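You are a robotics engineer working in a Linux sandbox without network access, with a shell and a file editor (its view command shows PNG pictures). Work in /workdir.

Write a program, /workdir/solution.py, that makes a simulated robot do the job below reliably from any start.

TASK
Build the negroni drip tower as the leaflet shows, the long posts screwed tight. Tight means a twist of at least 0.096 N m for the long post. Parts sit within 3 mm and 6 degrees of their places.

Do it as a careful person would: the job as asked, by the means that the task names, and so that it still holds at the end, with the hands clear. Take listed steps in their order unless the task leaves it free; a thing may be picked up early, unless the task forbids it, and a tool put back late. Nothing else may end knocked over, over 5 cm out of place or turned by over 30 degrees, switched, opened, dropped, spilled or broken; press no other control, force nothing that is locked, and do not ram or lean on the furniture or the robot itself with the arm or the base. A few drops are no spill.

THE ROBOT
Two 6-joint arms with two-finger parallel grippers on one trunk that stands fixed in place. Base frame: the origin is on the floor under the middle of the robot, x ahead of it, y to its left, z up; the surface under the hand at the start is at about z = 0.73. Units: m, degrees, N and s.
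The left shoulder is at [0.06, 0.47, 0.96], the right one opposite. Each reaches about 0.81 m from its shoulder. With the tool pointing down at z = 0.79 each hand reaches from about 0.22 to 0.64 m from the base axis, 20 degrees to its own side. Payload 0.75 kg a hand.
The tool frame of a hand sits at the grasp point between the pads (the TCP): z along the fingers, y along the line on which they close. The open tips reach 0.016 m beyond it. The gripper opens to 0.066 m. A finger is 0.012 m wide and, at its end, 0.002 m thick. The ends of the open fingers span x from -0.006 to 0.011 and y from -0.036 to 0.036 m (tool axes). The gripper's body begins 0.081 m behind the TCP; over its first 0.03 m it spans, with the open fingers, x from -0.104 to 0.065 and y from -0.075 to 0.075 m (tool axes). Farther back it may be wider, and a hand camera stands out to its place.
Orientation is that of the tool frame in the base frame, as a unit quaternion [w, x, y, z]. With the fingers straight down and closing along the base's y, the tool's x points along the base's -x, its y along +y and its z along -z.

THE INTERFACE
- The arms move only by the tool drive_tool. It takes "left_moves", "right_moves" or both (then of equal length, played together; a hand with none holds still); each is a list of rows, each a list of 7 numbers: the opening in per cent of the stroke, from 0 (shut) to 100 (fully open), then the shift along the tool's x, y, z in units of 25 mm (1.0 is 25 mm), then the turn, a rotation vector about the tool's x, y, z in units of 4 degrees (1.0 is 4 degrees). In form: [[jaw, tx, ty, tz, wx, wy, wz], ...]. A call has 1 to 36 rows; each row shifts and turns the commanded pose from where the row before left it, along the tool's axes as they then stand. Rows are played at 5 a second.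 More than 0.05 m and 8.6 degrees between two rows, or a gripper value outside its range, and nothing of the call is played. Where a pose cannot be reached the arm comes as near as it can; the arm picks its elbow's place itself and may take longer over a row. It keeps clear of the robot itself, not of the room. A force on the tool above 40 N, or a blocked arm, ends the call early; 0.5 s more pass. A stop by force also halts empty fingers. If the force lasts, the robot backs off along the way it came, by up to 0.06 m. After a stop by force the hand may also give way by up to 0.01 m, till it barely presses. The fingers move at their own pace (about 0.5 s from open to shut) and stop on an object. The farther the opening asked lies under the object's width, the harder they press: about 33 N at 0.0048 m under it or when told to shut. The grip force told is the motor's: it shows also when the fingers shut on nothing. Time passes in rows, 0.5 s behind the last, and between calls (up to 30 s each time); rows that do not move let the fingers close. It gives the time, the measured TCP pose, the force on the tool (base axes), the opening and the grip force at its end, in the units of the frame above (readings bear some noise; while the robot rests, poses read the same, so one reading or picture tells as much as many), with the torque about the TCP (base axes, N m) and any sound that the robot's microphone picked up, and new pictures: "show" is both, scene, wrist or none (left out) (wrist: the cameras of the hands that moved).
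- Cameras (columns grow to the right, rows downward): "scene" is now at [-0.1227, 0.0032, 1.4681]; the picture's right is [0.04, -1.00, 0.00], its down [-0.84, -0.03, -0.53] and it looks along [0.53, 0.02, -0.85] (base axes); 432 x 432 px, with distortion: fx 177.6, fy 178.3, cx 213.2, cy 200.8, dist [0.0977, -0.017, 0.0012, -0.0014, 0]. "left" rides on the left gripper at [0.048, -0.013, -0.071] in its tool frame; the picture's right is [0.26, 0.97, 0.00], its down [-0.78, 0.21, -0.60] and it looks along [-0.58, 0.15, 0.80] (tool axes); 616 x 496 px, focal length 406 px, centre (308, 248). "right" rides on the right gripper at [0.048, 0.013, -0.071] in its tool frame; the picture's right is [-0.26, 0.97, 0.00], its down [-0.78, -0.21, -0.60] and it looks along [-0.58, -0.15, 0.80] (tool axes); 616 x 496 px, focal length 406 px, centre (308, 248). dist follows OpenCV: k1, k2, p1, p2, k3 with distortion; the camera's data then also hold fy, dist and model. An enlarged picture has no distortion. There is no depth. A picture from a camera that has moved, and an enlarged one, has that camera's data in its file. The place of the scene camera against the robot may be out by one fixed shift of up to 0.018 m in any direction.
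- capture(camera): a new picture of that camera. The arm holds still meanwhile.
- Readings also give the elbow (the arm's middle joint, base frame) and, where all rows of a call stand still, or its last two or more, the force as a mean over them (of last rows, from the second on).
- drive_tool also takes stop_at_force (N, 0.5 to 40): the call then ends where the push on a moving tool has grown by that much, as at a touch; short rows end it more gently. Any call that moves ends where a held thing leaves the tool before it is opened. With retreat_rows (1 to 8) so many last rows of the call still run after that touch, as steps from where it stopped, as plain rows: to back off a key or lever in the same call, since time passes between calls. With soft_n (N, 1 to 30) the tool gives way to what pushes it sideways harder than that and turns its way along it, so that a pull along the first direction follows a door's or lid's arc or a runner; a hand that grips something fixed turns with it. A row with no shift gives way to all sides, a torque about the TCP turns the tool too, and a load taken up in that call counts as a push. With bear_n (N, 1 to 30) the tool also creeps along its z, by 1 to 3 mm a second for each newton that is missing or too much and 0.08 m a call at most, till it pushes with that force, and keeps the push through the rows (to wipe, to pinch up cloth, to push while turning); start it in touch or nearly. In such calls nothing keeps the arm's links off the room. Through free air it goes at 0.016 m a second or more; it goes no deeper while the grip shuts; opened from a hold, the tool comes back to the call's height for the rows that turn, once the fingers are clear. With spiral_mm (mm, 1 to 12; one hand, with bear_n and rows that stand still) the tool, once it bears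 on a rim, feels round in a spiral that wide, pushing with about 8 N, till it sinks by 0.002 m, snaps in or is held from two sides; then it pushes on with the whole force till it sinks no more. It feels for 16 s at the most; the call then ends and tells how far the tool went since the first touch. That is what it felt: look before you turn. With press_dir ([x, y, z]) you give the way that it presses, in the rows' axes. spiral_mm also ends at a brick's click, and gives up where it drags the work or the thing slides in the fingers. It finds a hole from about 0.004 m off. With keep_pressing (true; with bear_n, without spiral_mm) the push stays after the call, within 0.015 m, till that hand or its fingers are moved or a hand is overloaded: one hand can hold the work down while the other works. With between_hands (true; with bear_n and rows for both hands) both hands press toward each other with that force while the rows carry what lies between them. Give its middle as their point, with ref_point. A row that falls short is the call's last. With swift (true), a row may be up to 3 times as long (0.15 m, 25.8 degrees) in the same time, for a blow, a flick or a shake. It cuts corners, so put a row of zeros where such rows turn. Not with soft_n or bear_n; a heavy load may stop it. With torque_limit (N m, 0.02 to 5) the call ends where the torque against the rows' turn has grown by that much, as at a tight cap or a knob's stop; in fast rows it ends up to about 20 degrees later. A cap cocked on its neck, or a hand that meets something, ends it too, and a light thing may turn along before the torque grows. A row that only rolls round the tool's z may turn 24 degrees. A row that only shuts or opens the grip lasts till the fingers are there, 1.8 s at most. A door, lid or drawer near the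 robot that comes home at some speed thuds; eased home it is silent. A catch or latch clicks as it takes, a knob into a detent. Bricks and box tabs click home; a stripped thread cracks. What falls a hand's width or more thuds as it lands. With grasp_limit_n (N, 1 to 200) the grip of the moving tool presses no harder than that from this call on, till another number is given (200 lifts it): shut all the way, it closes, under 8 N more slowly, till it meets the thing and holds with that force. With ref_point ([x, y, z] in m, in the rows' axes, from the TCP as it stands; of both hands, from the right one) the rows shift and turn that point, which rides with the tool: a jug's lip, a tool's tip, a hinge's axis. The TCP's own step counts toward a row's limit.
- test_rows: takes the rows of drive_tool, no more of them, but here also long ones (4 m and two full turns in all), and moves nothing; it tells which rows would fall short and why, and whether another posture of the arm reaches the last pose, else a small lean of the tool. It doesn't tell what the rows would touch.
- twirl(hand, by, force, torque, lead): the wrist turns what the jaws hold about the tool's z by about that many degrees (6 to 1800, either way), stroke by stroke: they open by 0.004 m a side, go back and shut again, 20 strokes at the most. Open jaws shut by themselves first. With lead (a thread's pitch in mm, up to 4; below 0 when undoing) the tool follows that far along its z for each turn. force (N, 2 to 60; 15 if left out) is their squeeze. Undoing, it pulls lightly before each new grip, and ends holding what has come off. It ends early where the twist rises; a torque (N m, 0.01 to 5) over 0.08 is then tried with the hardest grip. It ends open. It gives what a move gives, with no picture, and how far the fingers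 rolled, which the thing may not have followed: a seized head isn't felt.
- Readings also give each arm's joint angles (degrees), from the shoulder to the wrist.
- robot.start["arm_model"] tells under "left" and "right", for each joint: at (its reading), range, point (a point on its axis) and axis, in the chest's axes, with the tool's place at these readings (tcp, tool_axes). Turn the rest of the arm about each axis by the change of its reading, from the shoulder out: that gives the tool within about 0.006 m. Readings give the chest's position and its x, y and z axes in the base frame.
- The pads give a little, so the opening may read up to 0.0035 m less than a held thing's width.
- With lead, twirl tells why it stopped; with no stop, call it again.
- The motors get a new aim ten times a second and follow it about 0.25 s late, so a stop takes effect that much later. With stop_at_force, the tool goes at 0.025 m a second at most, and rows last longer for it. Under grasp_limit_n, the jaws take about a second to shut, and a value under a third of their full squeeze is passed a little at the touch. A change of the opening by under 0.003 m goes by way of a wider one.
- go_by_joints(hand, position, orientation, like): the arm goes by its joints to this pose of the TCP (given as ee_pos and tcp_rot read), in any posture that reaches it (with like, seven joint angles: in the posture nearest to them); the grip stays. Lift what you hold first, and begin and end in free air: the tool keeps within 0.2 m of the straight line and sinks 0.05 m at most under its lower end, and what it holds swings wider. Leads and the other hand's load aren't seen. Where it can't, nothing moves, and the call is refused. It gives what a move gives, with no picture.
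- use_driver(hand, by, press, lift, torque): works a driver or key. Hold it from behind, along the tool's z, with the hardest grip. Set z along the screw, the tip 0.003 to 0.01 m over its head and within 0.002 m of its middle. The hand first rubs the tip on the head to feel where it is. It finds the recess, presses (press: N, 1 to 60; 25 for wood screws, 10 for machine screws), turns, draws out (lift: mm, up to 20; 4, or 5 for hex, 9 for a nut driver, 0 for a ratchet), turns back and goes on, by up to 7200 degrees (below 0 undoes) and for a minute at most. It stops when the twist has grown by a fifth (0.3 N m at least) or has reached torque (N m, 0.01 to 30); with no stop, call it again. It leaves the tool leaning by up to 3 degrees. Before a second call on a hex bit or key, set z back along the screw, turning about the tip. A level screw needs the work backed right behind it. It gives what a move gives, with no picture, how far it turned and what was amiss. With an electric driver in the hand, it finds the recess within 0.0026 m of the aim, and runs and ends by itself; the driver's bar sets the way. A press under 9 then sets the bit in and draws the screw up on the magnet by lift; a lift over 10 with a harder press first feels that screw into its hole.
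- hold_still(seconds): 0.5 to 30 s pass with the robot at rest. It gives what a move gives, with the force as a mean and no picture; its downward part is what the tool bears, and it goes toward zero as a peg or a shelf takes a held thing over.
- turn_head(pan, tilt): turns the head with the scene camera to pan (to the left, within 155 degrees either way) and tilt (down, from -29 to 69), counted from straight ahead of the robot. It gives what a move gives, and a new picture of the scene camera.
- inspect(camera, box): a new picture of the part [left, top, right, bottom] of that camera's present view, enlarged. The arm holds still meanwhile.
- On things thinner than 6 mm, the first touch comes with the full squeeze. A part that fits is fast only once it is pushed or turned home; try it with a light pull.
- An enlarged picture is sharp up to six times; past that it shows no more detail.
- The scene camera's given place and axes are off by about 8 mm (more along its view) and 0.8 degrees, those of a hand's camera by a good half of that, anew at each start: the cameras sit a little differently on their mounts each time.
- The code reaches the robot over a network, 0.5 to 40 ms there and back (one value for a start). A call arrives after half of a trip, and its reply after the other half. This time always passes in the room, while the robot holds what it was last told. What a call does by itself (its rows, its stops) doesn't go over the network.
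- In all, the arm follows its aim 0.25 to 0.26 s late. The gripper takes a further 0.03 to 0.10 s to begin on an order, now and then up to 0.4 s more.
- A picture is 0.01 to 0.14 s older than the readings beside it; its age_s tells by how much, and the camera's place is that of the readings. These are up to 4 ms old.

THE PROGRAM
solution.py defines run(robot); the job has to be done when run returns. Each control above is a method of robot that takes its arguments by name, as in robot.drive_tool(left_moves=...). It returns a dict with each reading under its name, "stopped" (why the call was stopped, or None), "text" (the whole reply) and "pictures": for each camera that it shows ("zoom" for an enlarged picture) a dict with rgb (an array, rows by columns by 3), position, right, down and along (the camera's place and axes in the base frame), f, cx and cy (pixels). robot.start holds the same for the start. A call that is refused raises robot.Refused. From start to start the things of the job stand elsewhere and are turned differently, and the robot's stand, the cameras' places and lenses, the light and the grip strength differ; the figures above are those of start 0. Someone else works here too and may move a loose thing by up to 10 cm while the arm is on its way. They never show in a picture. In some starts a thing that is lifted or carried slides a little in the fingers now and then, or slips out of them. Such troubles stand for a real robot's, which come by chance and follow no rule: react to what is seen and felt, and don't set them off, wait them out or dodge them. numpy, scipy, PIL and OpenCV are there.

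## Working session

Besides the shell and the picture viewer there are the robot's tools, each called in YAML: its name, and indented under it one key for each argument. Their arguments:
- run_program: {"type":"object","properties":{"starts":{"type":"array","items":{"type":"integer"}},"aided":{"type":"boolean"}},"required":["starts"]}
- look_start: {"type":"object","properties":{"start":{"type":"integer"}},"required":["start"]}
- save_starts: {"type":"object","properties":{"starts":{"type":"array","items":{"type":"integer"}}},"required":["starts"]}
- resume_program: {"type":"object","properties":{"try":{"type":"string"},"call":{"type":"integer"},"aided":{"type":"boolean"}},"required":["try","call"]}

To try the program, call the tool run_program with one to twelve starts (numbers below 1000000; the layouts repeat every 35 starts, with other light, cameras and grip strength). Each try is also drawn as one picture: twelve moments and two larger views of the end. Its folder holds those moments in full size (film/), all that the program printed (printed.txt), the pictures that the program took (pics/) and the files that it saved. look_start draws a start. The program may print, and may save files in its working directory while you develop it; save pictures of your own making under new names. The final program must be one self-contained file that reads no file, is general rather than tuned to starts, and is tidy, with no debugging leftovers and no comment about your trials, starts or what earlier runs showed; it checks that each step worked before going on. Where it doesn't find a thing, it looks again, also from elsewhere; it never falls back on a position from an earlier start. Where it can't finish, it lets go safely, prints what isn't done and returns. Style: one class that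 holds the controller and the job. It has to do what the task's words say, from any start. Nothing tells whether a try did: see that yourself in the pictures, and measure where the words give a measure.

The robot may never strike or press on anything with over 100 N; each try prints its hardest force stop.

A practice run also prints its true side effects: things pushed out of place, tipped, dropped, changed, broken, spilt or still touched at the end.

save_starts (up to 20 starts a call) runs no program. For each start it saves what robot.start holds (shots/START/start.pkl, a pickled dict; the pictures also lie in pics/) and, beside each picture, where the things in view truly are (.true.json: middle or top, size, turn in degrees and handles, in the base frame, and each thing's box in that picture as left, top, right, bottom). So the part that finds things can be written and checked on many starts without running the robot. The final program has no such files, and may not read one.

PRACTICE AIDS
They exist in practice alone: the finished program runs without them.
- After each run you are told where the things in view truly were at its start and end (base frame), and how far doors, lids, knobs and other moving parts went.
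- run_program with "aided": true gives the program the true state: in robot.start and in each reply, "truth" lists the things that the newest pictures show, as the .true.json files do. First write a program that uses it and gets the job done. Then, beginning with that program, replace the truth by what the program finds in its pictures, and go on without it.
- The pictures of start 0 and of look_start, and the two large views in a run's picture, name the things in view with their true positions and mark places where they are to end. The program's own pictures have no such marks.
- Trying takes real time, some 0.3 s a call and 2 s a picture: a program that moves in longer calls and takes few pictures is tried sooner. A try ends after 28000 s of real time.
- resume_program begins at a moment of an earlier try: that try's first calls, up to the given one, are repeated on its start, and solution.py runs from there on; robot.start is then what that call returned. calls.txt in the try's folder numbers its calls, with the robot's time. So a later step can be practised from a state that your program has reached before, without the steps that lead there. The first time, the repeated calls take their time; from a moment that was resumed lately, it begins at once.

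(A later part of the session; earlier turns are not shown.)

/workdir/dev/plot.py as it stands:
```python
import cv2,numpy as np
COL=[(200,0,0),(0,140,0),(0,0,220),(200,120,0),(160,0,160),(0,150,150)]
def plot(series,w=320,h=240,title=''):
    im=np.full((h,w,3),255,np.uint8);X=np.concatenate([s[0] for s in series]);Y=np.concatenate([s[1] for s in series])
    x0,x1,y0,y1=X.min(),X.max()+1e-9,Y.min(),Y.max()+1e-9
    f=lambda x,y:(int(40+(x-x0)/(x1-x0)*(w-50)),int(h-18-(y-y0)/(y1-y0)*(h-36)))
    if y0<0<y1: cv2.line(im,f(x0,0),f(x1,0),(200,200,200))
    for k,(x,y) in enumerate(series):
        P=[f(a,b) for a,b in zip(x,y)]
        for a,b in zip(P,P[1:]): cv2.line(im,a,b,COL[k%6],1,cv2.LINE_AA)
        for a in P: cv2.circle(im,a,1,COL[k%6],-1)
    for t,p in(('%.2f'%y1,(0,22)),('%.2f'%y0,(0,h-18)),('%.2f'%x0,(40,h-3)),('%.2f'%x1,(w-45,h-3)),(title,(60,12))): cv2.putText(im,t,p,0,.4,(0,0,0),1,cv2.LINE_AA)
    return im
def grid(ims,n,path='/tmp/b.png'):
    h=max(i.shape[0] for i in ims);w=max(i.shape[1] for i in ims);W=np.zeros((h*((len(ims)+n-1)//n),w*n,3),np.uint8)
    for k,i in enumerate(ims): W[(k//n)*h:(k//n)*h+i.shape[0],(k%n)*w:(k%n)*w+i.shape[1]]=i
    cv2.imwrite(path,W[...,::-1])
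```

run_program:
  starts: [20,21,22,23,24,25,26,27]
  aided: false

```text
start 20: the program ran to its end; ended at 1515 s after 697 calls; force stops 0; side effects: none; picture: runs/040_start20/film.png
truly, at the start (base frame, m): tower base middle [0.47, 0.05, 0.743], turned -90.0 degrees; short post middle [0.671, 0.244, 0.801], turned -60.0 degrees; finial middle [0.316, 0.108, 0.743], turned 67.0 degrees; short post middle [0.7, 0.192, 0.801], turned -60.0 degrees; finial middle [0.59, 0.084, 0.743], turned -118.0 degrees; dark shelf middle [0.412, 0.337, 0.749], turned -77.0 degrees; pale shelf middle [0.509, 0.36, 0.749], turned -77.0 degrees; flask middle [0.613, -0.011, 0.763], turned -79.0 degrees; copper funnel middle [0.6, -0.228, 0.746], turned -31.0 degrees; infusion chamber middle [0.309, -0.378, 0.758], turned -25.0 degrees; peel basket middle [0.303, -0.187, 0.748], turned 90.0 degrees; drip spreader middle [0.331, -0.057, 0.737], turned 166.0 degrees; drip valve middle [0.638, -0.331, 0.751], turned -104.0 degrees; reservoir middle [0.455, -0.423, 0.76], turned 2.0 degrees; reservoir lid middle [0.439, -0.161, 0.743], turned -48.0 degrees; long post middle [0.611, 0.348, 0.815], turned 120.0 degrees
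truly, at the end (base frame, m): tower base middle [0.296, 0.024, 0.743], turned -88.0 degrees; short post middle [0.299, -0.042, 0.927], turned -133.0 degrees; finial middle [0.293, 0.091, 0.977], turned 50.0 degrees; short post middle [0.293, 0.09, 0.927], turned 168.0 degrees; finial middle [0.299, -0.041, 0.977], turned -161.0 degrees; dark shelf middle [0.296, 0.024, 0.873], turned -88.0 degrees; pale shelf middle [0.296, 0.024, 0.959], turned -88.0 degrees; flask middle [0.297, 0.025, 0.783], turned -124.0 degrees; copper funnel middle [0.297, 0.025, 0.816], turned -28.0 degrees; infusion chamber middle [0.295, 0.023, 0.886], turned 22.0 degrees; peel basket middle [0.295, 0.023, 0.905], turned 82.0 degrees; drip spreader middle [0.295, 0.023, 0.925], turned 112.0 degrees; drip valve middle [0.291, 0.024, 0.967], turned -88.0 degrees; reservoir middle [0.296, 0.025, 1.004], turned 125.0 degrees; reservoir lid middle [0.296, 0.024, 1.04], turned 13.0 degrees; long post middle [0.299, -0.042, 0.819], turned 42.0 degrees
The tower is built.

start 21: the program ran to its end; ended at 1443 s after 672 calls; force stops 0; side effects: none; picture: runs/040_start21/film.png
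truly, at the start (base frame, m): tower base middle [0.449, 0.059, 0.743], turned 87.0 degrees; short post middle [0.674, 0.259, 0.801], turned -82.0 degrees; finial middle [0.55, 0.012, 0.743], turned 35.0 degrees; short post middle [0.683, 0.2, 0.801], turned -82.0 degrees; finial middle [0.318, 0.162, 0.743], turned 41.0 degrees; dark shelf middle [0.379, 0.277, 0.749], turned -65.0 degrees; pale shelf middle [0.469, 0.32, 0.749], turned -65.0 degrees; flask middle [0.316, 0.048, 0.763], turned -156.0 degrees; copper funnel middle [0.654, 0.128, 0.746], turned -99.0 degrees; infusion chamber middle [0.506, -0.429, 0.758], turned 142.0 degrees; peel basket middle [0.571, -0.054, 0.748], turned -121.0 degrees; drip spreader middle [0.281, -0.198, 0.737], turned -113.0 degrees; drip valve middle [0.429, -0.091, 0.751], turned -54.0 degrees; reservoir middle [0.474, -0.229, 0.76], turned -93.0 degrees; reservoir lid middle [0.338, -0.361, 0.743], turned -75.0 degrees; long post middle [0.657, 0.378, 0.815], turned 98.0 degrees
truly, at the end (base frame, m): tower base middle [0.297, -0.013, 0.743], turned 84.0 degrees; short post middle [0.289, -0.078, 0.927], turned -66.0 degrees; finial middle [0.289, -0.078, 0.977], turned -1.0 degrees; short post middle [0.304, 0.053, 0.927], turned -96.0 degrees; finial middle [0.303, 0.053, 0.977], turned -25.0 degrees; dark shelf middle [0.297, -0.012, 0.873], turned -96.0 degrees; pale shelf middle [0.297, -0.013, 0.959], turned -96.0 degrees; flask middle [0.296, -0.012, 0.783], turned -148.0 degrees; copper funnel middle [0.296, -0.012, 0.816], turned -75.0 degrees; infusion chamber middle [0.296, -0.012, 0.886], turned -163.0 degrees; peel basket middle [0.297, -0.011, 0.905], turned -115.0 degrees; drip spreader middle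 [0.297, -0.011, 0.925], turned -105.0 degrees; drip valve middle [0.301, -0.014, 0.967], turned 84.0 degrees; reservoir middle [0.297, -0.013, 1.004], turned -53.0 degrees; reservoir lid middle [0.296, -0.014, 1.04], turned 69.0 degrees; long post middle [0.289, -0.078, 0.819], turned 2.0 degrees
The tower is built.

start 22: the program ran to its end; ended at 1474 s after 728 calls; force stops 0; side effects: none; picture: runs/040_start22/film.png
truly, at the start (base frame, m): tower base middle [0.46, 0.086, 0.743], turned 173.0 degrees; short post middle [0.651, 0.276, 0.801], turned -102.0 degrees; finial middle [0.627, 0.096, 0.743], turned 153.0 degrees; short post middle [0.639, 0.217, 0.801], turned -102.0 degrees; finial middle [0.359, -0.017, 0.743], turned 176.0 degrees; dark shelf middle [0.345, 0.377, 0.749], turned -107.0 degrees; pale shelf middle [0.441, 0.348, 0.749], turned -107.0 degrees; flask middle [0.407, -0.131, 0.763], turned -100.0 degrees; copper funnel middle [0.504, -0.075, 0.746], turned -67.0 degrees; infusion chamber middle [0.415, -0.224, 0.758], turned 47.0 degrees; peel basket middle [0.29, -0.198, 0.748], turned -82.0 degrees; drip spreader middle [0.297, 0.034, 0.737], turned -119.0 degrees; drip valve middle [0.42, -0.306, 0.76], turned 88.0 degrees; reservoir middle [0.42, -0.419, 0.76], turned 94.0 degrees; reservoir lid middle [0.315, -0.29, 0.743], turned -2.0 degrees; long post middle [0.677, 0.393, 0.815], turned 78.0 degrees
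truly, at the end (base frame, m): tower base middle [0.349, 0.041, 0.743], turned 170.0 degrees; finial middle [0.414, 0.03, 0.977], turned 134.0 degrees; short post middle [0.284, 0.053, 0.927], turned -133.0 degrees; finial middle [0.498, 0.441, 0.739], turned 24.0 degrees; dark shelf middle [0.349, 0.041, 0.873], turned 170.0 degrees; pale shelf middle [0.349, 0.041, 0.959], turned 170.0 degrees; flask middle [0.349, 0.04, 0.783], turned 9.0 degrees; infusion chamber middle [0.349, 0.041, 0.886], turned 99.0 degrees; peel basket middle [0.349, 0.041, 0.905], turned 1.0 degrees; drip spreader middle [0.349, 0.041, 0.925], turned -139.0 degrees; drip valve middle [0.42, -0.306, 0.76], turned 88.0 degrees; reservoir middle [0.42, -0.419, 0.76], turned 94.0 degrees; reservoir lid middle [0.315, -0.29, 0.743], turned -2.0 degrees; long post middle [0.284, 0.053, 0.819], turned 31.0 degrees; shelf rest middle [0.393, 0.363, 0.737], turned -107.0 degrees; valve block middle [0.451, -0.339, 0.744], turned -90.0 degrees
Not done: finial 2, valve, reservoir, lid (there is no way to bring the finial 2 to its place)

start 23: the program ran to its end; ended at 1859 s after 825 calls; force stops 0; side effects: none; picture: runs/040_start23/film.png
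truly, at the start (base frame, m): tower base middle [0.481, 0.124, 0.743], turned -92.0 degrees; short post middle [0.678, 0.322, 0.801], turned -62.0 degrees; short post middle [0.706, 0.269, 0.801], turned -62.0 degrees; finial middle [0.339, 0.048, 0.743], turned -52.0 degrees; dark shelf middle [0.405, 0.43, 0.749], turned -95.0 degrees; pale shelf middle [0.505, 0.42, 0.749], turned -95.0 degrees; flask middle [0.409, -0.377, 0.763], turned 123.0 degrees; copper funnel middle [0.582, 0.02, 0.746], turned -29.0 degrees; infusion chamber middle [0.527, -0.365, 0.758], turned -166.0 degrees; peel basket middle [0.38, -0.099, 0.748], turned 107.0 degrees; drip spreader middle [0.32, 0.12, 0.737], turned -170.0 degrees; drip valve middle [0.31, -0.096, 0.751], turned 109.0 degrees; reservoir middle [0.629, -0.197, 0.756], turned -87.0 degrees; reservoir lid middle [0.359, -0.181, 0.743], turned -58.0 degrees; long post middle [0.621, 0.428, 0.815], turned 118.0 degrees; long post middle [0.65, 0.375, 0.815], turned 118.0 degrees
truly, at the end (base frame, m): tower base middle [0.288, 0.038, 0.743], turned -93.0 degrees; short post middle [0.285, -0.028, 0.927], turned -122.0 degrees; finial middle [0.292, 0.104, 0.977], turned 12.0 degrees; short post middle [0.292, 0.104, 0.927], turned -137.0 degrees; finial middle [0.285, -0.028, 0.977], turned 3.0 degrees; dark shelf middle [0.288, 0.037, 0.873], turned -93.0 degrees; pale shelf middle [0.289, 0.038, 0.959], turned -93.0 degrees; flask middle [0.288, 0.037, 0.783], turned 148.0 degrees; copper funnel middle [0.288, 0.037, 0.816], turned 13.0 degrees; infusion chamber middle [0.288, 0.037, 0.886], turned -129.0 degrees; peel basket middle [0.288, 0.036, 0.905], turned 95.0 degrees; drip spreader middle [0.288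, 0.036, 0.925], turned -176.0 degrees; drip valve middle [0.283, 0.039, 0.967], turned -91.0 degrees; reservoir middle [0.288, 0.038, 1.004], turned 89.0 degrees; reservoir lid middle [0.289, 0.038, 1.04], turned -109.0 degrees; long post middle [0.285, -0.028, 0.819], turned 102.0 degrees
The tower is built.

start 24: the program ran to its end; ended at 1570 s after 708 calls; force stops 0; side effects: none; picture: runs/040_start24/film.png
truly, at the start (base frame, m): tower base middle [0.616, 0.1, 0.743], turned -178.0 degrees; short post middle [0.602, 0.285, 0.801], turned -120.0 degrees; finial middle [0.442, 0.123, 0.743], turned -70.0 degrees; short post middle [0.572, 0.233, 0.801], turned -120.0 degrees; finial middle [0.426, -0.124, 0.743], turned 28.0 degrees; dark shelf middle [0.297, 0.285, 0.749], turned -96.0 degrees; pale shelf middle [0.397, 0.274, 0.749], turned -96.0 degrees; flask middle [0.308, 0.047, 0.763], turned 81.0 degrees; copper funnel middle [0.461, -0.226, 0.746], turned -93.0 degrees; infusion chamber middle [0.53, -0.078, 0.758], turned -79.0 degrees; peel basket middle [0.433, 0.014, 0.748], turned -102.0 degrees; drip spreader middle [0.318, -0.052, 0.737], turned 156.0 degrees; drip valve middle [0.291, -0.378, 0.751], turned -42.0 degrees; reservoir middle [0.599, -0.24, 0.76], turned 99.0 degrees; reservoir lid middle [0.306, -0.245, 0.743], turned -116.0 degrees; long post middle [0.662, 0.389, 0.815], turned 60.0 degrees
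truly, at the end (base frame, m): tower base middle [0.339, 0.044, 0.743], turned -174.0 degrees; short post middle [0.273, 0.038, 0.927], turned -129.0 degrees; finial middle [0.404, 0.05, 0.977], turned -61.0 degrees; short post middle [0.404, 0.051, 0.927], turned -114.0 degrees; finial middle [0.273, 0.037, 0.977], turned 49.0 degrees; dark shelf middle [0.339, 0.044, 0.873], turned 6.0 degrees; pale shelf middle [0.339, 0.044, 0.959], turned 6.0 degrees; flask middle [0.339, 0.044, 0.783], turned 100.0 degrees; copper funnel middle [0.339, 0.044, 0.816], turned -57.0 degrees; infusion chamber middle [0.338, 0.043, 0.886], turned -72.0 degrees; peel basket middle [0.338, 0.043, 0.905], turned -95.0 degrees; drip spreader middle [0.337, 0.043, 0.925], turned 146.0 degrees; drip valve middle [0.338, 0.049, 0.967], turned -174.0 degrees; reservoir middle [0.339, 0.043, 1.004], turned 166.0 degrees; reservoir lid middle [0.34, 0.043, 1.04], turned 26.0 degrees; long post middle [0.273, 0.038, 0.819], turned 134.0 degrees
The tower is built.

start 25: the program ran to its end; ended at 1536 s after 698 calls; force stops 0; side effects: none; picture: runs/040_start25/film.png
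truly, at the start (base frame, m): tower base middle [0.485, 0.046, 0.743], turned 178.0 degrees; short post middle [0.56, 0.317, 0.801], turned -113.0 degrees; finial middle [0.45, -0.214, 0.743], turned 35.0 degrees; short post middle [0.537, 0.261, 0.801], turned -113.0 degrees; finial middle [0.543, 0.163, 0.743], turned 110.0 degrees; dark shelf middle [0.301, 0.243, 0.749], turned -84.0 degrees; pale shelf middle [0.401, 0.254, 0.749], turned -84.0 degrees; flask middle [0.457, -0.43, 0.763], turned -41.0 degrees; copper funnel middle [0.588, -0.054, 0.746], turned 12.0 degrees; infusion chamber middle [0.287, -0.013, 0.758], turned 53.0 degrees; peel basket middle [0.327, 0.086, 0.748], turned -59.0 degrees; drip spreader middle [0.353, -0.272, 0.737], turned 111.0 degrees; drip valve middle [0.591, -0.422, 0.751], turned -174.0 degrees; reservoir middle [0.474, -0.117, 0.755], turned 70.0 degrees; reservoir lid middle [0.317, -0.392, 0.743], turned -8.0 degrees; long post middle [0.606, 0.428, 0.815], turned 67.0 degrees
truly, at the end (base frame, m): tower base middle [0.353, 0.043, 0.743], turned 178.0 degrees; finial middle [0.287, 0.045, 0.977], turned 92.0 degrees; short post middle [0.287, 0.046, 0.927], turned -123.0 degrees; finial middle [0.418, 0.04, 0.977], turned 123.0 degrees; dark shelf middle [0.353, 0.044, 0.873], turned -2.0 degrees; pale shelf middle [0.353, 0.043, 0.959], turned -2.0 degrees; flask middle [0.353, 0.043, 0.783], turned 152.0 degrees; infusion chamber middle [0.353, 0.044, 0.886], turned 19.0 degrees; drip valve middle [0.353, 0.048, 0.967], turned 178.0 degrees; reservoir middle [0.353, 0.043, 1.004], turned -6.0 degrees; reservoir lid middle [0.354, 0.043, 1.04], turned 155.0 degrees; long post middle [0.287, 0.046, 0.819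], turned 6.0 degrees; valve block middle [0.43, -0.33, 0.744], turned -90.0 degrees; shelf rest middle [0.351, 0.249, 0.737], turned -84.0 degrees; post block middle [0.571, 0.345, 0.747], turned -112.0 degrees
The tower is built.

start 26: the program ran to its end; ended at 1830 s after 778 calls; force stops 0; side effects: none; picture: runs/040_start26/film.png
truly, at the start (base frame, m): tower base middle [0.42, -0.054, 0.743], turned -2.0 degrees; short post middle [0.55, 0.179, 0.801], turned -85.0 degrees; finial middle [0.613, -0.015, 0.743], turned 175.0 degrees; short post middle [0.555, 0.119, 0.801], turned -85.0 degrees; finial middle [0.304, 0.073, 0.743], turned 55.0 degrees; dark shelf middle [0.316, 0.241, 0.749], turned -95.0 degrees; pale shelf middle [0.416, 0.232, 0.749], turned -95.0 degrees; flask middle [0.423, -0.273, 0.763], turned -79.0 degrees; copper funnel middle [0.501, -0.176, 0.746], turned -98.0 degrees; infusion chamber middle [0.437, -0.57, 0.758], turned -55.0 degrees; peel basket middle [0.384, -0.19, 0.748], turned 85.0 degrees; drip spreader middle [0.542, -0.506, 0.737], turned -13.0 degrees; drip valve middle [0.309, -0.472, 0.751], turned -115.0 degrees; reservoir middle [0.618, -0.486, 0.755], turned 92.0 degrees; reservoir lid middle [0.297, -0.297, 0.743], turned -72.0 degrees; long post middle [0.541, 0.298, 0.815], turned 95.0 degrees
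truly, at the end (base frame, m): tower base middle [0.34, 0.052, 0.743], turned -3.0 degrees; short post middle [0.406, 0.048, 0.927], turned -79.0 degrees; finial middle [0.406, 0.048, 0.977], turned -173.0 degrees; short post middle [0.275, 0.056, 0.927], turned -94.0 degrees; finial middle [0.275, 0.056, 0.977], turned 38.0 degrees; dark shelf middle [0.341, 0.052, 0.873], turned -3.0 degrees; pale shelf middle [0.34, 0.052, 0.959], turned -3.0 degrees; flask middle [0.341, 0.052, 0.783], turned -128.0 degrees; infusion chamber middle [0.341, 0.051, 0.886], turned -28.0 degrees; peel basket middle [0.341, 0.052, 0.905], turned 171.0 degrees; drip spreader middle [0.342, 0.052, 0.925], turned 14.0 degrees; drip valve middle [0.34, 0.047, 0.967], turned -2.0 degrees; reservoir middle [0.34, 0.053, 1.004], turned 129.0 degrees; reservoir lid middle [0.34, 0.053, 1.04], turned 146.0 degrees; long post middle [0.406, 0.048, 0.819], turned 75.0 degrees; long post middle [0.274, 0.056, 0.819], turned 49.0 degrees
The tower is built.

start 27: the program ran to its end; ended at 1525 s after 700 calls; force stops 0; side effects: none; picture: runs/040_start27/film.png
truly, at the start (base frame, m): tower base middle [0.499, 0.086, 0.743], turned 19.0 degrees; short post middle [0.589, 0.309, 0.801], turned -103.0 degrees; finial middle [0.298, 0.024, 0.743], turned 145.0 degrees; short post middle [0.576, 0.25, 0.801], turned -103.0 degrees; finial middle [0.285, 0.116, 0.743], turned -29.0 degrees; dark shelf middle [0.35, 0.331, 0.749], turned -86.0 degrees; pale shelf middle [0.45, 0.337, 0.749], turned -86.0 degrees; flask middle [0.454, -0.082, 0.763], turned -90.0 degrees; copper funnel middle [0.651, 0.124, 0.746], turned -48.0 degrees; infusion chamber middle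 [0.606, -0.197, 0.758], turned -82.0 degrees; peel basket middle [0.309, -0.116, 0.748], turned -25.0 degrees; drip spreader middle [0.318, -0.204, 0.737], turned 71.0 degrees; drip valve middle [0.515, -0.433, 0.751], turned -171.0 degrees; reservoir middle [0.392, -0.41, 0.76], turned 69.0 degrees; reservoir lid middle [0.3, -0.337, 0.743], turned -145.0 degrees; long post middle [0.616, 0.426, 0.815], turned 77.0 degrees
truly, at the end (base frame, m): tower base middle [0.358, 0.046, 0.743], turned 23.0 degrees; short post middle [0.298, 0.02, 0.927], turned -113.0 degrees; finial middle [0.298, 0.02, 0.977], turned -132.0 degrees; short post middle [0.419, 0.071, 0.927], turned -84.0 degrees; finial middle [0.419, 0.071, 0.977], turned 40.0 degrees; dark shelf middle [0.359, 0.046, 0.873], turned 23.0 degrees; pale shelf middle [0.359, 0.046, 0.959], turned 23.0 degrees; flask middle [0.359, 0.045, 0.783], turned 22.0 degrees; infusion chamber middle [0.36, 0.046, 0.886], turned -58.0 degrees; peel basket middle [0.36, 0.046, 0.905], turned 29.0 degrees; drip spreader middle [0.36, 0.047, 0.925], turned -176.0 degrees; drip valve middle [0.361, 0.041, 0.967], turned 24.0 degrees; reservoir middle [0.359, 0.046, 1.004], turned -133.0 degrees; reservoir lid middle [0.36, 0.046, 1.04], turned -2.0 degrees; long post middle [0.298, 0.02, 0.819], turned 29.0 degrees; long post middle [0.419, 0.071, 0.819], turned 33.0 degrees
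The tower is built.
```

```bash
cd /workdir; for k in 20 21 22 23 24 25 26 27; do echo == $k; grep "^!!\|^END\|^OFF\|misfit\|CALL" runs/040_start$k/log.txt | cut -c1-330; done
```

```text
== 20
  CALL 193 drive_tool | stopped in row 20 (right hand): the torque grew by the amount asked; the commanded pose is now the measured one | right joints allow a turn about the tool's z of: [60.0, -290.0] | stopped in row 20 (right hand): the torque grew by the amount asked; the commanded pose is now the measured one
  CALL 268 drive_tool | stopped in row 18 (left hand): the torque grew by the amount asked; the commanded pose is now the measured one | left joints allow a turn about the tool's z of: [90.0, -250.0] | stopped in row 18 (left hand): the torque grew by the amount asked; the commanded pose is now the measured one
  CALL 393 drive_tool | stopped in row 14 (right hand): the held thing left the tool; the commanded pose is now the measured one | right joints allow a turn about the tool's z of: [170.0, -180.0] | stopped in row 14 (right hand): the held thing left the tool; the commanded pose is now the measured one
!! call 393 install['basket'] Failure the right arm was stopped: stopped in row 14 (right hand): the held thing left the tool; the commanded pose is now the measured one ['install', 'place', 'hover', 'carry_low', 'travel', 'follow', 'follow', 'drive', 'drive']
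  misfit basket 0.70 [-0.1 0.0 -1.8 y-150 t0.6]
  misfit basket 0.70 [-0.1 0.0 -1.8 y-150 t0.6]
  misfit finial 2 0.79 [0.2 -0.7 -2.0 y-105 t0.1]
  misfit finial 2 0.79 [0.2 -0.7 -2.0 y-105 t0.1]
END calls 695 pics 200 cpu 135 wall 2125 undone [] MB 364
== 21
  CALL 194 drive_tool | stopped in row 20 (right hand): the torque grew by the amount asked; the commanded pose is now the measured one | right joints allow a turn about the tool's z of: [70.0, -280.0] | stopped in row 20 (right hand): the torque grew by the amount asked; the commanded pose is now the measured one
  CALL 271 drive_tool | stopped in row 18 (left hand): the torque grew by the amount asked; the commanded pose is now the measured one | left joints allow a turn about the tool's z of: [90.0, -260.0] | stopped in row 18 (left hand): the torque grew by the amount asked; the commanded pose is now the measured one
  misfit flask 0.82 [-0.0 0.1 2.0 y-150 t0.8]
  misfit flask 0.82 [-0.0 0.1 2.0 y-150 t0.8]
END calls 670 pics 188 cpu 126 wall 2052 undone [] MB 399
== 22
  CALL 263 drive_tool | stopped in row 20 (left hand): the torque grew by the amount asked; the commanded pose is now the measured one | left joints allow a turn about the tool's z of: [60.0, -280.0] | stopped in row 20 (left hand): the torque grew by the amount asked; the commanded pose is now the measured one
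  CALL 334 drive_tool | stopped in row 19 (left hand): the torque grew by the amount asked; the commanded pose is now the measured one | left joints allow a turn about the tool's z of: [70.0, -270.0] | stopped in row 19 (left hand): the torque grew by the amount asked; the commanded pose is now the measured one
!! call 582 pick['finial 1'] Failure the finial 1 is not where it was ['pick', 'look_before', 'miss']
  CALL 632 drive_tool | stopped in row 1 (left hand): the held thing left the tool; the commanded pose is now the measured one | left joints allow a turn about the tool's z of: [170.0, -170.0] | stopped in row 1 (left hand): the held thing left the tool; the commanded pose is now the measured one
!! call 632 install['finial 2'] Failure the left arm was stopped: stopped in row 1 (left hand): the held thing left the tool; the commanded pose is now the measured one ['install', 'place', 'hover', 'hand_view', 'hand_view', 'drive', 'drive']
!! call 674 install['finial 2'] Failure there is no way to bring the finial 2 to its place ['install']
!! call 689 install['finial 2'] Failure there is no way to bring the finial 2 to its place ['install']
!! call 701 install['finial 2'] Failure there is no way to bring the finial 2 to its place ['install']
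!! call 713 install['finial 2'] Failure there is no way to bring the finial 2 to its place ['install']
!! call 725 install['finial 2'] Failure there is no way to bring the finial 2 to its place ['install']
END calls 726 pics 255 cpu 182 wall 2075 undone ['finial 2', 'valve', 'reservoir', 'lid'] MB 387
== 23
  CALL 267 drive_tool | stopped in row 20 (right hand): the torque grew by the amount asked; the commanded pose is now the measured one | right joints allow a turn about the tool's z of: [70.0, -270.0] | stopped in row 20 (right hand): the torque grew by the amount asked; the commanded pose is now the measured one
  CALL 340 drive_tool | stopped in row 19 (left hand): the torque grew by the amount asked; the commanded pose is now the measured one | left joints allow a turn about the tool's z of: [70.0, -270.0] | stopped in row 19 (left hand): the torque grew by the amount asked; the commanded pose is now the measured one
  misfit flask 1.53 [-0.3 0.1 3.8 y-60 t0.3]
  misfit finial 2 0.78 [-0.2 -0.2 -2.0 y-135 t0.5]
  misfit finial 2 0.78 [-0.2 -0.2 -2.0 y-135 t0.5]
!! call 652 pick['valve'] Failure the valve is not where it was ['pick', 'look_before', 'miss']
  misfit valve 1.10 [0.4 0.3 -0.3 y94 t0.7]
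  misfit valve 0.78 [0.7 -0.3 0.0 y93 t0.6]
!! call 730 lower['reservoir', 0.0] Failure the base is not where it was ['lower', 'check_tower', 'miss']
END calls 823 pics 243 cpu 170 wall 2381 undone [] MB 355
== 24
  CALL 218 drive_tool | stopped in row 15 (right hand): the torque grew by the amount asked; the commanded pose is now the measured one | right joints allow a turn about the tool's z of: [140.0, -200.0] | stopped in row 15 (right hand): the torque grew by the amount asked; the commanded pose is now the measured one
  CALL 291 drive_tool | stopped in row 19 (left hand): the torque grew by the amount asked; the commanded pose is now the measured one | left joints allow a turn about the tool's z of: [80.0, -270.0] | stopped in row 19 (left hand): the torque grew by the amount asked; the commanded pose is now the measured one
  misfit valve 1.04 [0.7 0.8 -2.6 y90 t0.4]
END calls 706 pics 201 cpu 109 wall 2076 undone [] MB 381
== 25
  CALL 208 drive_tool | stopped in row 20 (left hand): the torque grew by the amount asked; the commanded pose is now the measured one | left joints allow a turn about the tool's z of: [60.0, -280.0] | stopped in row 20 (left hand): the torque grew by the amount asked; the commanded pose is now the measured one
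  CALL 272 drive_tool | stopped in row 19 (left hand): the torque grew by the amount asked; the commanded pose is now the measured one | left joints allow a turn about the tool's z of: [80.0, -260.0] | stopped in row 19 (left hand): the torque grew by the amount asked; the commanded pose is now the measured one
!! call 295 pick['flask'] Failure the flask is not where it was ['pick', 'grip', 'miss']
  misfit valve 0.97 [-0.4 0.3 -2.4 y-89 t1.0]
  misfit valve 0.97 [-0.4 0.3 -2.4 y-89 t1.0]
END calls 696 pics 205 cpu 140 wall 2131 undone [] MB 371
== 26
  CALL 169 drive_tool | stopped in row 18 (left hand): the torque grew by the amount asked; the commanded pose is now the measured one | left joints allow a turn about the tool's z of: [90.0, -250.0] | stopped in row 18 (left hand): the torque grew by the amount asked; the commanded pose is now the measured one
  CALL 239 drive_tool | stopped in row 18 (left hand): the torque grew by the amount asked; the commanded pose is now the measured one | left joints allow a turn about the tool's z of: [80.0, -260.0] | stopped in row 18 (left hand): the torque grew by the amount asked; the commanded pose is now the measured one
!! call 615 check_seat['reservoir'] Failure the reservoir is not where it was ['check_seat', 'miss']
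  misfit reservoir 3.84 [-5.4 2.0 -9.6 y-177 t1.7]
!! call 643 lower['reservoir', 0.0] Failure the base is not where it was ['lower', 'check_tower', 'miss']
!! call 674 check_seat['lid'] Failure the lid is not where it was ['check_seat', 'miss']
  misfit reservoir 0.96 [-0.2 0.3 2.4 y120 t0.2]
  misfit reservoir 0.96 [-0.2 0.3 2.4 y120 t0.2]
!! call 739 push['lid'] Failure the lid is not where it was ['push', 'look_before', 'miss']
  misfit lid 2.46 [-3.7 1.4 -6.2 y90 t0.9]
END calls 776 pics 265 cpu 279 wall 2417 undone [] MB 406
== 27
  CALL 185 drive_tool | stopped in row 17 (left hand): the torque grew by the amount asked; the commanded pose is now the measured one | left joints allow a turn about the tool's z of: [100.0, -250.0] | stopped in row 17 (left hand): the torque grew by the amount asked; the commanded pose is now the measured one
  CALL 254 drive_tool | stopped in row 19 (left hand): the torque grew by the amount asked; the commanded pose is now the measured one | left joints allow a turn about the tool's z of: [70.0, -280.0] | stopped in row 19 (left hand): the torque grew by the amount asked; the commanded pose is now the measured one
!! call 513 pick['finial 1'] Failure the finial 1 is not where it was ['pick', 'look_before', 'miss']
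END calls 698 pics 205 cpu 119 wall 2079 undone [] MB 380
```

```bash
cd /workdir && grep -n "^[a-z!]" runs/040_start22/log.txt | cut -c1-200
```

```text
1:withdraw[] call 0 t=0.0 cpu=0
4:survey[] call 8 t=20.5 cpu=1
113:scan[2] call 79 t=263.4 cpu=50
114:work[] call 79 t=263.4 cpu=50
118:left off [ 1.29  0.34 -0.03 -2.76 -0.17  2.73] stand [ 0.2  -0.27] [-1.31 -9.55  1.25] mount [0.24 0.16 0.06] [1.18 3.8  4.67]
119:right off [ 0.88 -0.03  0.01 -4.66  0.9   2.06] stand [-0.62 -0.19] [-6.08 -3.95  0.45] mount [0.59 0.01 0.07] [0.13 2.67 0.98]
120:scene [ 0.02 -0.34  0.92] [-6.28  8.66 10.71]
122:relocate['spreader'] call 81 t=269.5 cpu=54
142:relocate['finial 2'] call 99 t=307.8 cpu=56
162:drag[] call 118 t=349.8 cpu=60
179:install['long post 1'] call 133 t=385.1 cpu=65
311:screw_in['long post 1'] call 224 t=529.9 cpu=69
352:install['long post 2'] call 277 t=624.6 cpu=70
382:screw_in['long post 2'] call 299 t=666.8 cpu=72
418:install['flask'] call 346 t=761.9 cpu=73
453:install['funnel'] call 372 t=817.1 cpu=75
482:install['dark shelf'] call 393 t=856.4 cpu=77
517:install['chamber'] call 419 t=912.0 cpu=79
582:install['basket'] call 462 t=991.2 cpu=83
620:install['spreader'] call 486 t=1040.4 cpu=86
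644:install['short post 1'] call 507 t=1091.3 cpu=87
675:install['short post 2'] call 531 t=1136.5 cpu=89
710:install['pale shelf'] call 557 t=1187.0 cpu=92
743:install['finial 1'] call 579 t=1232.8 cpu=94
747:!! call 582 pick['finial 1'] Failure the finial 1 is not where it was ['pick', 'look_before', 'miss']
748:withdraw[] call 582 t=1243.8 cpu=95
750:survey[] call 587 t=1257.1 cpu=95
763:scan[2] call 600 t=1268.6 cpu=98
766:work[] call 600 t=1268.6 cpu=98
767:install['finial 1'] call 600 t=1268.6 cpu=99
797:install['finial 2'] call 623 t=1307.4 cpu=100
807:!! call 632 install['finial 2'] Failure the left arm was stopped: stopped in row 1 (left hand): the held thing left the tool; the commanded pose is now the measured one ['install', 'place', 'hover
808:withdraw[] call 632 t=1323.7 cpu=100
810:survey[] call 636 t=1331.9 cpu=100
827:scan[2] call 651 t=1346.6 cpu=104
831:work[] call 651 t=1346.6 cpu=104
832:relocate['finial 2'] call 651 t=1346.6 cpu=104
833:install['finial 2'] call 651 t=1346.6 cpu=110
834:relocate['finial 2'] call 651 t=1346.6 cpu=110
835:push['finial 2'] call 651 t=1346.6 cpu=116
844:survey[] call 660 t=1377.2 cpu=118
858:scan[2] call 674 t=1393.6 cpu=120
862:relocate['finial 2'] call 674 t=1393.6 cpu=121
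863:push['finial 2'] call 674 t=1393.6 cpu=126
864:!! call 674 install['finial 2'] Failure there is no way to bring the finial 2 to its place ['install']
865:withdraw[] call 674 t=1393.6 cpu=127
867:survey[] call 678 t=1409.8 cpu=127
875:scan[2] call 689 t=None cpu=128
879:work[] call 689 t=None cpu=128
880:relocate['finial 2'] call 689 t=None cpu=129
881:install['finial 2'] call 689 t=None cpu=134
882:relocate['finial 2'] call 689 t=None cpu=135
883:push['finial 2'] call 689 t=None cpu=140
884:!! call 689 install['finial 2'] Failure there is no way to bring the finial 2 to its place ['install']
885:withdraw[] call 689 t=None cpu=141
886:survey[] call 690 t=1426.0 cpu=141
894:scan[2] call 701 t=None cpu=142
898:work[] call 701 t=None cpu=142
899:relocate['finial 2'] call 701 t=None cpu=143
900:install['finial 2'] call 701 t=None cpu=149
901:relocate['finial 2'] call 701 t=None cpu=149
902:push['finial 2'] call 701 t=None cpu=154
903:!! call 701 install['finial 2'] Failure there is no way to bring the finial 2 to its place ['install']
904:withdraw[] call 701 t=None cpu=155
905:survey[] call 702 t=1442.2 cpu=155
913:scan[2] call 713 t=None cpu=156
917:work[] call 713 t=None cpu=156
918:relocate['finial 2'] call 713 t=None cpu=157
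919:install['finial 2'] call 713 t=None cpu=162
920:relocate['finial 2'] call 713 t=None cpu=163
921:push['finial 2'] call 713 t=None cpu=168
922:!! call 713 install['finial 2'] Failure there is no way to bring the finial 2 to its place ['install']
923:withdraw[] call 713 t=None cpu=169
924:survey[] call 714 t=1458.5 cpu=169
932:scan[2] call 725 t=None cpu=170
936:work[] call 725 t=None cpu=170
937:relocate['finial 2'] call 725 t=None cpu=171
938:install['finial 2'] call 725 t=None cpu=176
939:relocate['finial 2'] call 725 t=None cpu=177
940:push['finial 2'] call 725 t=None cpu=182
941:!! call 725 install['finial 2'] Failure there is no way to bring the finial 2 to its place ['install']
942:withdraw[] call 725 t=None cpu=182
943:left off [ 1.43  0.41 -0.08 -2.72 -0.13  2.65] stand [ 0.25 -0.42] [-1.13 -8.35  0.66] mount [ 0.22  0.22 -0.11] [1.15 3.65 5.18]
944:right off [ 0.81  0.03 -0.04 -4.59  0.94  1.87] stand [-0.66 -0.15] [-6.91 -2.97  0.85] mount [ 0.45 -0.07  0.11] [-0.12  1.91  1.03]
945:scene [ 0.07 -0.29  0.93] [-7.45  9.96 11.42]
```

View /workdir/runs/040_start22/film.png

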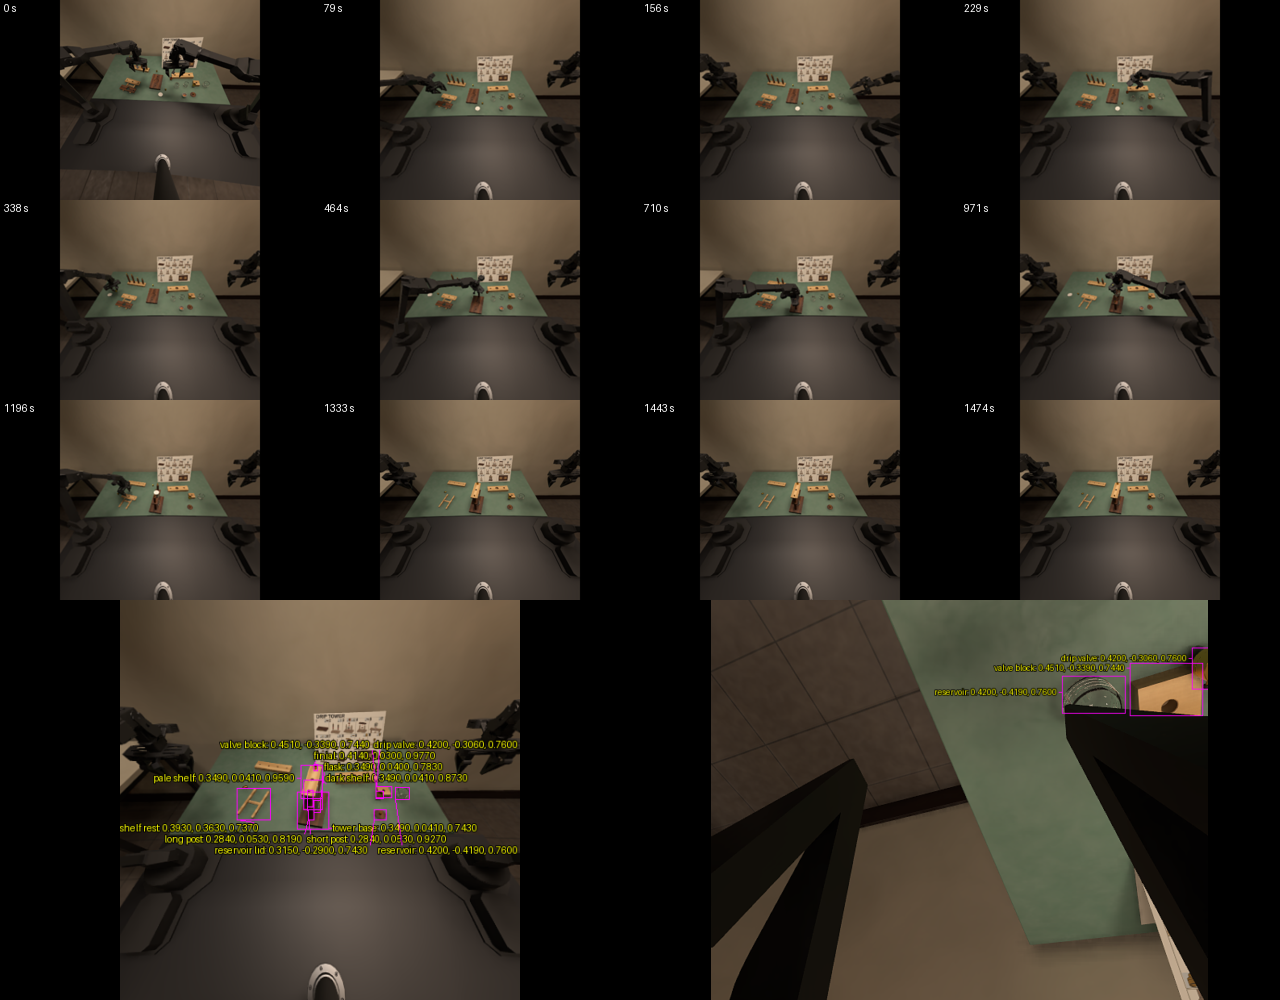

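```bash
cd /workdir && sed -n 797,864p runs/040_start22/log.txt | cut -c1-220; cat dev/ov.py dev/vl.py dev/cr.py; ls runs/040_start22/st | tail -32 | head -20
```

```text
install['finial 2'] call 623 t=1307.4 cpu=100
  go 624 l 27 q [-3 30 98  3 52 -3] err [ 1.31 -0.28  2.02] 0.34 F [0.2 0.3 3.5] gap 32.9
  see 625 left finial2:0.72/0.5
  go 626 l 3 q [-3 32 99  3 49 -3] err [2.49 1.09 1.37] 0.30 F [1.8 0.7 3.2] gap 32.9
  go 627 l 5 q [-3 37 99  3 44 -3] err [0.65 0.94 0.36] 0.25 F [ 1.5 -0.1  3.1] gap 32.9
  go 628 l 1 q [-3 37 99  3 44 -3] err [-1.35 -0.56 -0.65] 0.38 F [1.3 0.9 2. ] gap 32.9
  go 629 l 1 q [-3 37 99  3 44 -3] err [-0.35  0.74 -0.05] 0.14 F [-8.   0.3  2.1] gap 32.9
  go 631 l 6 q [-3 32 99  3 49 -3] err [-0.15 -0.01  0.71] 0.20 F [-1.7  0.2 -4.9] gap 0.0
  held left tilt 0 gap 0.0 cost 5
  CALL 632 drive_tool | stopped in row 1 (left hand): the held thing left the tool; the commanded pose is now the measured one | left joints allow a turn about the tool's z of: [170.0, -170.0] | stopped in row 1 (left ha
!! call 632 install['finial 2'] Failure the left arm was stopped: stopped in row 1 (left hand): the held thing left the tool; the commanded pose is now the measured one ['install', 'place', 'hover', 'hand_view', 'hand_vi
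withdraw[] call 632 t=1323.7 cpu=100
  go 636 l 22 q [ -5 -21 114   0  87   0] err [-0.45  0.38 -0.28] 0.57 F [ 5.4 -0.1  2.6] gap 12.0
survey[] call 636 t=1331.9 cpu=100
  see 647 scene base:0.79/0.0
  see 647 scene valve:0.67/0.0
  see 647 scene reservoir:0.48/0.0
  see 647 scene lid:0.79/0.0
  see 647 scene finial2:0.26/0.6
  find_all 647 missing []
  go 648 l 19 q [ -1  18 110  23  48  -2] err [-0.32  1.26  1.46] 0.27 F [-6.3 -0.3  1.6] gap 65.7
  see 649 left rack:1.00/0.0 shelfrest:0.24/0.0
  see 649 left finial2:0.79/3.5
  see 649 left finial2:0.45/4.9
  go 650 l 19 q [ 3 35 77 12 81 22] err [-1.63 -1.06 -0.58] 0.54 F [-11.3   1.   -0.3] gap 65.7
  see 651 left rack:1.00/0.0 shelfrest:0.24/0.0
  see 651 left finial2:0.98/1.9
  see 651 left finial2:0.52/5.4
  ex 651 finial 2 [528.5 395.7 733.5 y-23 t88.9]
  find_all 651 missing []
scan[2] call 651 t=1346.6 cpu=104
  see 651 scene shortpost2:0.92/0.2
  see 651 scene paleshelf:0.92/0.1
  see 651 scene finial1:0.83/0.0
work[] call 651 t=1346.6 cpu=104
relocate['finial 2'] call 651 t=1346.6 cpu=104
install['finial 2'] call 651 t=1346.6 cpu=110
relocate['finial 2'] call 651 t=1346.6 cpu=110
push['finial 2'] call 651 t=1346.6 cpu=116
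  go 652 l 18 q [  6  34  89   3  56 -63] err [ 2.33 -0.46  0.3 ] 0.68 F [10.5 -1.  -3.3] gap 33.7
  see 653 left finial2:0.99/1.7
  see 653 left rack:0.83/0.1 shelfrest:0.03/0.0
  go 654 l 8 q [  6  41  90   3  49 -63] err [-2.18  1.16 -1.65] 0.41 F [-0.5 -0.2  2.7] gap 33.7
  go 655 l 1 q [  6  41  90   3  49 -63] err [ 1.48 -1.18 -0.73] 0.27 F [-3.4 -0.3  2.4] gap 33.7
  go 656 l 1 q [  6  41  90   3  49 -63] err [0.48 0.42 0.57] 0.30 F [ 9.2 -1.9 -5.4] gap 33.7
  go 658 l 9 q [  3  37  98   3  45 -66] err [1.09 0.26 0.09] 0.33 F [10.1 -0.2  0.2] gap 17.0
  go 660 l 6 q [  3  30  97   3  53 -66] err [-1.5   0.41 -1.99] 0.45 F [-1.2 -0.6 -4.7] gap 34.0
survey[] call 660 t=1377.2 cpu=118
  go 661 l 26 q [ -5 -21 114   0  87   0] err [-0.85 -0.32  0.42] 0.12 F [6.3 0.9 2.7] gap 34.0
  see 672 scene base:0.78/0.0
  see 672 scene valve:0.66/0.0
  see 672 scene reservoir:0.54/0.0
  see 672 scene lid:0.77/0.0
  see 672 scene finial2:0.92/1.6
  find_all 672 missing []
  go 673 l 29 q [  8  39  72  -5  93 -16] err [-0.74 -1.12 -0.48] 0.24 F [-11.2   2.3  -0.2] gap 66.0
  see 674 left rack:0.95/0.0 shelfrest:0.47/0.0
  see 674 left finial2:0.97/1.7
  see 674 left finial2:0.52/5.6
  ex 674 finial 2 [503.0 419.5 731.8 y-5 t86.9]
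  find_all 674 missing []
scan[2] call 674 t=1393.6 cpu=120
  see 674 scene shortpost2:0.87/0.0
  see 674 scene paleshelf:0.91/0.0
  see 674 scene finial1:0.85/0.0
relocate['finial 2'] call 674 t=1393.6 cpu=121
push['finial 2'] call 674 t=1393.6 cpu=126
!! call 674 install['finial 2'] Failure there is no way to bring the finial 2 to its place ['install']
# ov.py RUN_START call[b] ... : overlays after (or b: before) the fit -> /tmp/b.png
exec(open('/workdir/dev/vl.py').read())
from plot import grid
ims=[]
for k in sys.argv[2:]:
    b,v=vload(f"{sys.argv[1]}/vw/{int(k.rstrip('br')):04d}*.pkl",k[-1] not in 'br')
    im=draw(b,v,[n for n in b.known() if b.in_view(v,n) and k[-1]!='r']);cv2.putText(im,k,(5,18),0,.6,(255,255,0),2);ims.append(im)
grid(ims,3 if len(ims)!=4 else 2)
import sys;sys.path.insert(0,'/workdir/dev')
exec(open('/workdir/dev/lib.py').read())
class R0:
    def __init__(s): s.start=pickle.load(open('/workdir/shots/0/start.pkl','rb'))
def vload(pat,after=False):
    f=sorted(glob.glob('/workdir/runs/'+pat))[0];v,m,c,t,arms,scene,to=pickle.load(open(f,'rb'))
    b=TowerBuilder(R0());v.rgb=cv2.imdecode(v.png,1);v.rgb=v.rgb[...,::-1].copy() if getattr(v,'jpg',0) else v.rgb;c=c.astype(float);v.image=colours(v.rgb)
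    for x in t.values(): x.shape=SHAPES[x.kind];x.decoys=[]
    b.restore((m,c,t));b.arms=arms;b.scene=scene
    b.table_rays=to;b.label_side=-1
    if after:
        m,t=pickle.load(open(os.path.dirname(f)+'/after'+os.path.basename(f)[:4]+'.pkl','rb'))
        for x in t.values(): x.shape=SHAPES[x.kind]
        b.restore((m,c,t))
    return b,v
import os
def ps(T): return f"[{T[0,3]:.1f} {T[1,3]:.1f} {T[2,3]:.1f} y{yaw_of(T)/DEG:.0f} t{tilt_of(T)/DEG:.1f}]"
def crop(b,v,im,name,half=130,zoom=1):
    u=project(v,b.locate_camera(v.camera)[0],apply(b.where(name),b.things[name].shape.centre))*zoom
    return cv2.getRectSubPix(im,(2*half,2*half),tuple(map(float,u)))
def sload(pat):
    f=sorted(glob.glob('/workdir/runs/'+pat))[0];b=TowerBuilder(R0());b.__dict__.update(pickle.load(open(f,'rb')))
    for t in b.things.values(): t.shape=SHAPES[t.kind];t.decoys=getattr(t,'decoys',[])
    for a in b.arms.values():
        if len(a.stand)==3: a.stand=np.r_[b.new_state([0,0,0]),a.stand]
    return b
def who(b,hand,q,jaw,n=None,load=()):
    R=[];B=b.bodies(hand,q,jaw);B+=[(body,B[2][1]@f) for body,f in load]
    for k,(body,frame) in enumerate(B):
        x,_,z=apply(frame,body.points).T
        R.append((round((z-TABLE).min()),k,'table'));R.append((round(np.maximum(z-PLATE_TOP,x-PLATE_FRONT).min()),k,'plate'))
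        for m,c in b.clouds([m for m in b.known(but=[n]) if b.things[m].parent!=hand]).items(): R.append((round(body_gaps(body,frame,c)[0]),k,m))
    return sorted(R)[:2]
def best_grasps(b,n,top=4):
    R=[]
    for hand,grip in itertools.product(SIDE,b.things[n].shape.grips):
        ar=b.surroundings(hand,but=[n],parked=True);jaw=opening_for(grip[0])
        for cost,key,g in b.grasps(n,b.where(n),*grip):
            T=b.where(n)@g;qs=[b.joints_at(hand,F) for F in (T,shift(z=LIFT)@T,T@shift(z=-BACK))];room=min(joint_room(q) for q in qs)/DEG
            if room>-6 and abs(qs[0][3])<1.3 and T[2,2]<-.2 and abs(T[2,1])<.35:
                G=[b.gaps(hand,q,jaw,ar).min() for q in qs];R.append((min(room+2,min(G)-4),round(room,1),hand,key,np.round(qs[0]/DEG),np.round(G),jaw,qs[int(np.argmin(G))]))
    for r in sorted(R,key=lambda r:-r[0])[:top]: print('  ',*r[1:-1],who(b,r[2],r[-1],r[-2],n))
# cr.py RUN:call:name[:r] ... : crops around a thing (after the fit; r = no overlay) -> /tmp/b.png
exec(open('/workdir/dev/vl.py').read())
from plot import grid
ims=[]
for a in sys.argv[1:]:
    run,k,n,*r=a.split(':');n=n.replace('_',' ');b,v=vload(f"{run}/vw/{int(k):04d}*.pkl",True);z=3 if v.camera=='scene' else 1.5
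    im=crop(b,v,draw(b,v,[] if r else [n],zoom=z),n,150,z);cv2.putText(im,a[4:],(5,14),0,.45,(255,255,0),1);ims.append(im)
grid(ims,6)
0674_relocate.pkl
0674_scan.pkl
0674_withdraw.pkl
0678_survey.pkl
0689_install.pkl
0689_push.pkl
0689_relocate.pkl
0689_scan.pkl
0689_withdraw.pkl
0689_work.pkl
0690_survey.pkl
0701_install.pkl
0701_push.pkl
0701_relocate.pkl
0701_scan.pkl
0701_withdraw.pkl
0701_work.pkl
0702_survey.pkl
0713_install.pkl
0713_push.pkl
```

```bash
cd /workdir && OMP_NUM_THREADS=1 python3 dev/ov.py 040_start22 625 649 651 653 674 689 && ls runs/040_start22/vw | tail -30 | tr '\n' ' '
```

```text
Traceback (most recent call last):
  File "/workdir/dev/ov.py", line 6, in <module>
    b,v=vload(f"{sys.argv[1]}/vw/{int(k.rstrip('br')):04d}*.pkl",k[-1] not in 'br')
        ~~~~~^^^^^^^^^^^^^^^^^^^^^^^^^^^^^^^^^^^^^^^^^^^^^^^^^^^^^^^^^^^^^^^^^^^^^^
  File "<string>", line 12, in vload
FileNotFoundError: [Errno 2] No such file or directory: '/workdir/runs/040_start22/vw/after0689.pkl'
```

```bash
cd /workdir && OMP_NUM_THREADS=1 python3 dev/ov.py 040_start22 625 649 651 653 674 674r && ls runs/040_start22/vw | tail -30 | tr '\n' ' '
```

```text
after0540.pkl after0543.pkl after0546.pkl after0552.pkl after0554.pkl after0557.pkl after0559.pkl after0564.pkl after0567.pkl after0570.pkl after0574.pkl after0576.pkl after0579.pkl after0582.pkl after0598.pkl after0600.pkl after0602.pkl after0608.pkl after0611.pkl after0613.pkl after0618.pkl after0620.pkl after0623.pkl after0625.pkl after0647.pkl after0649.pkl after0651.pkl after0653.pkl after0672.pkl after0674.pkl 
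```

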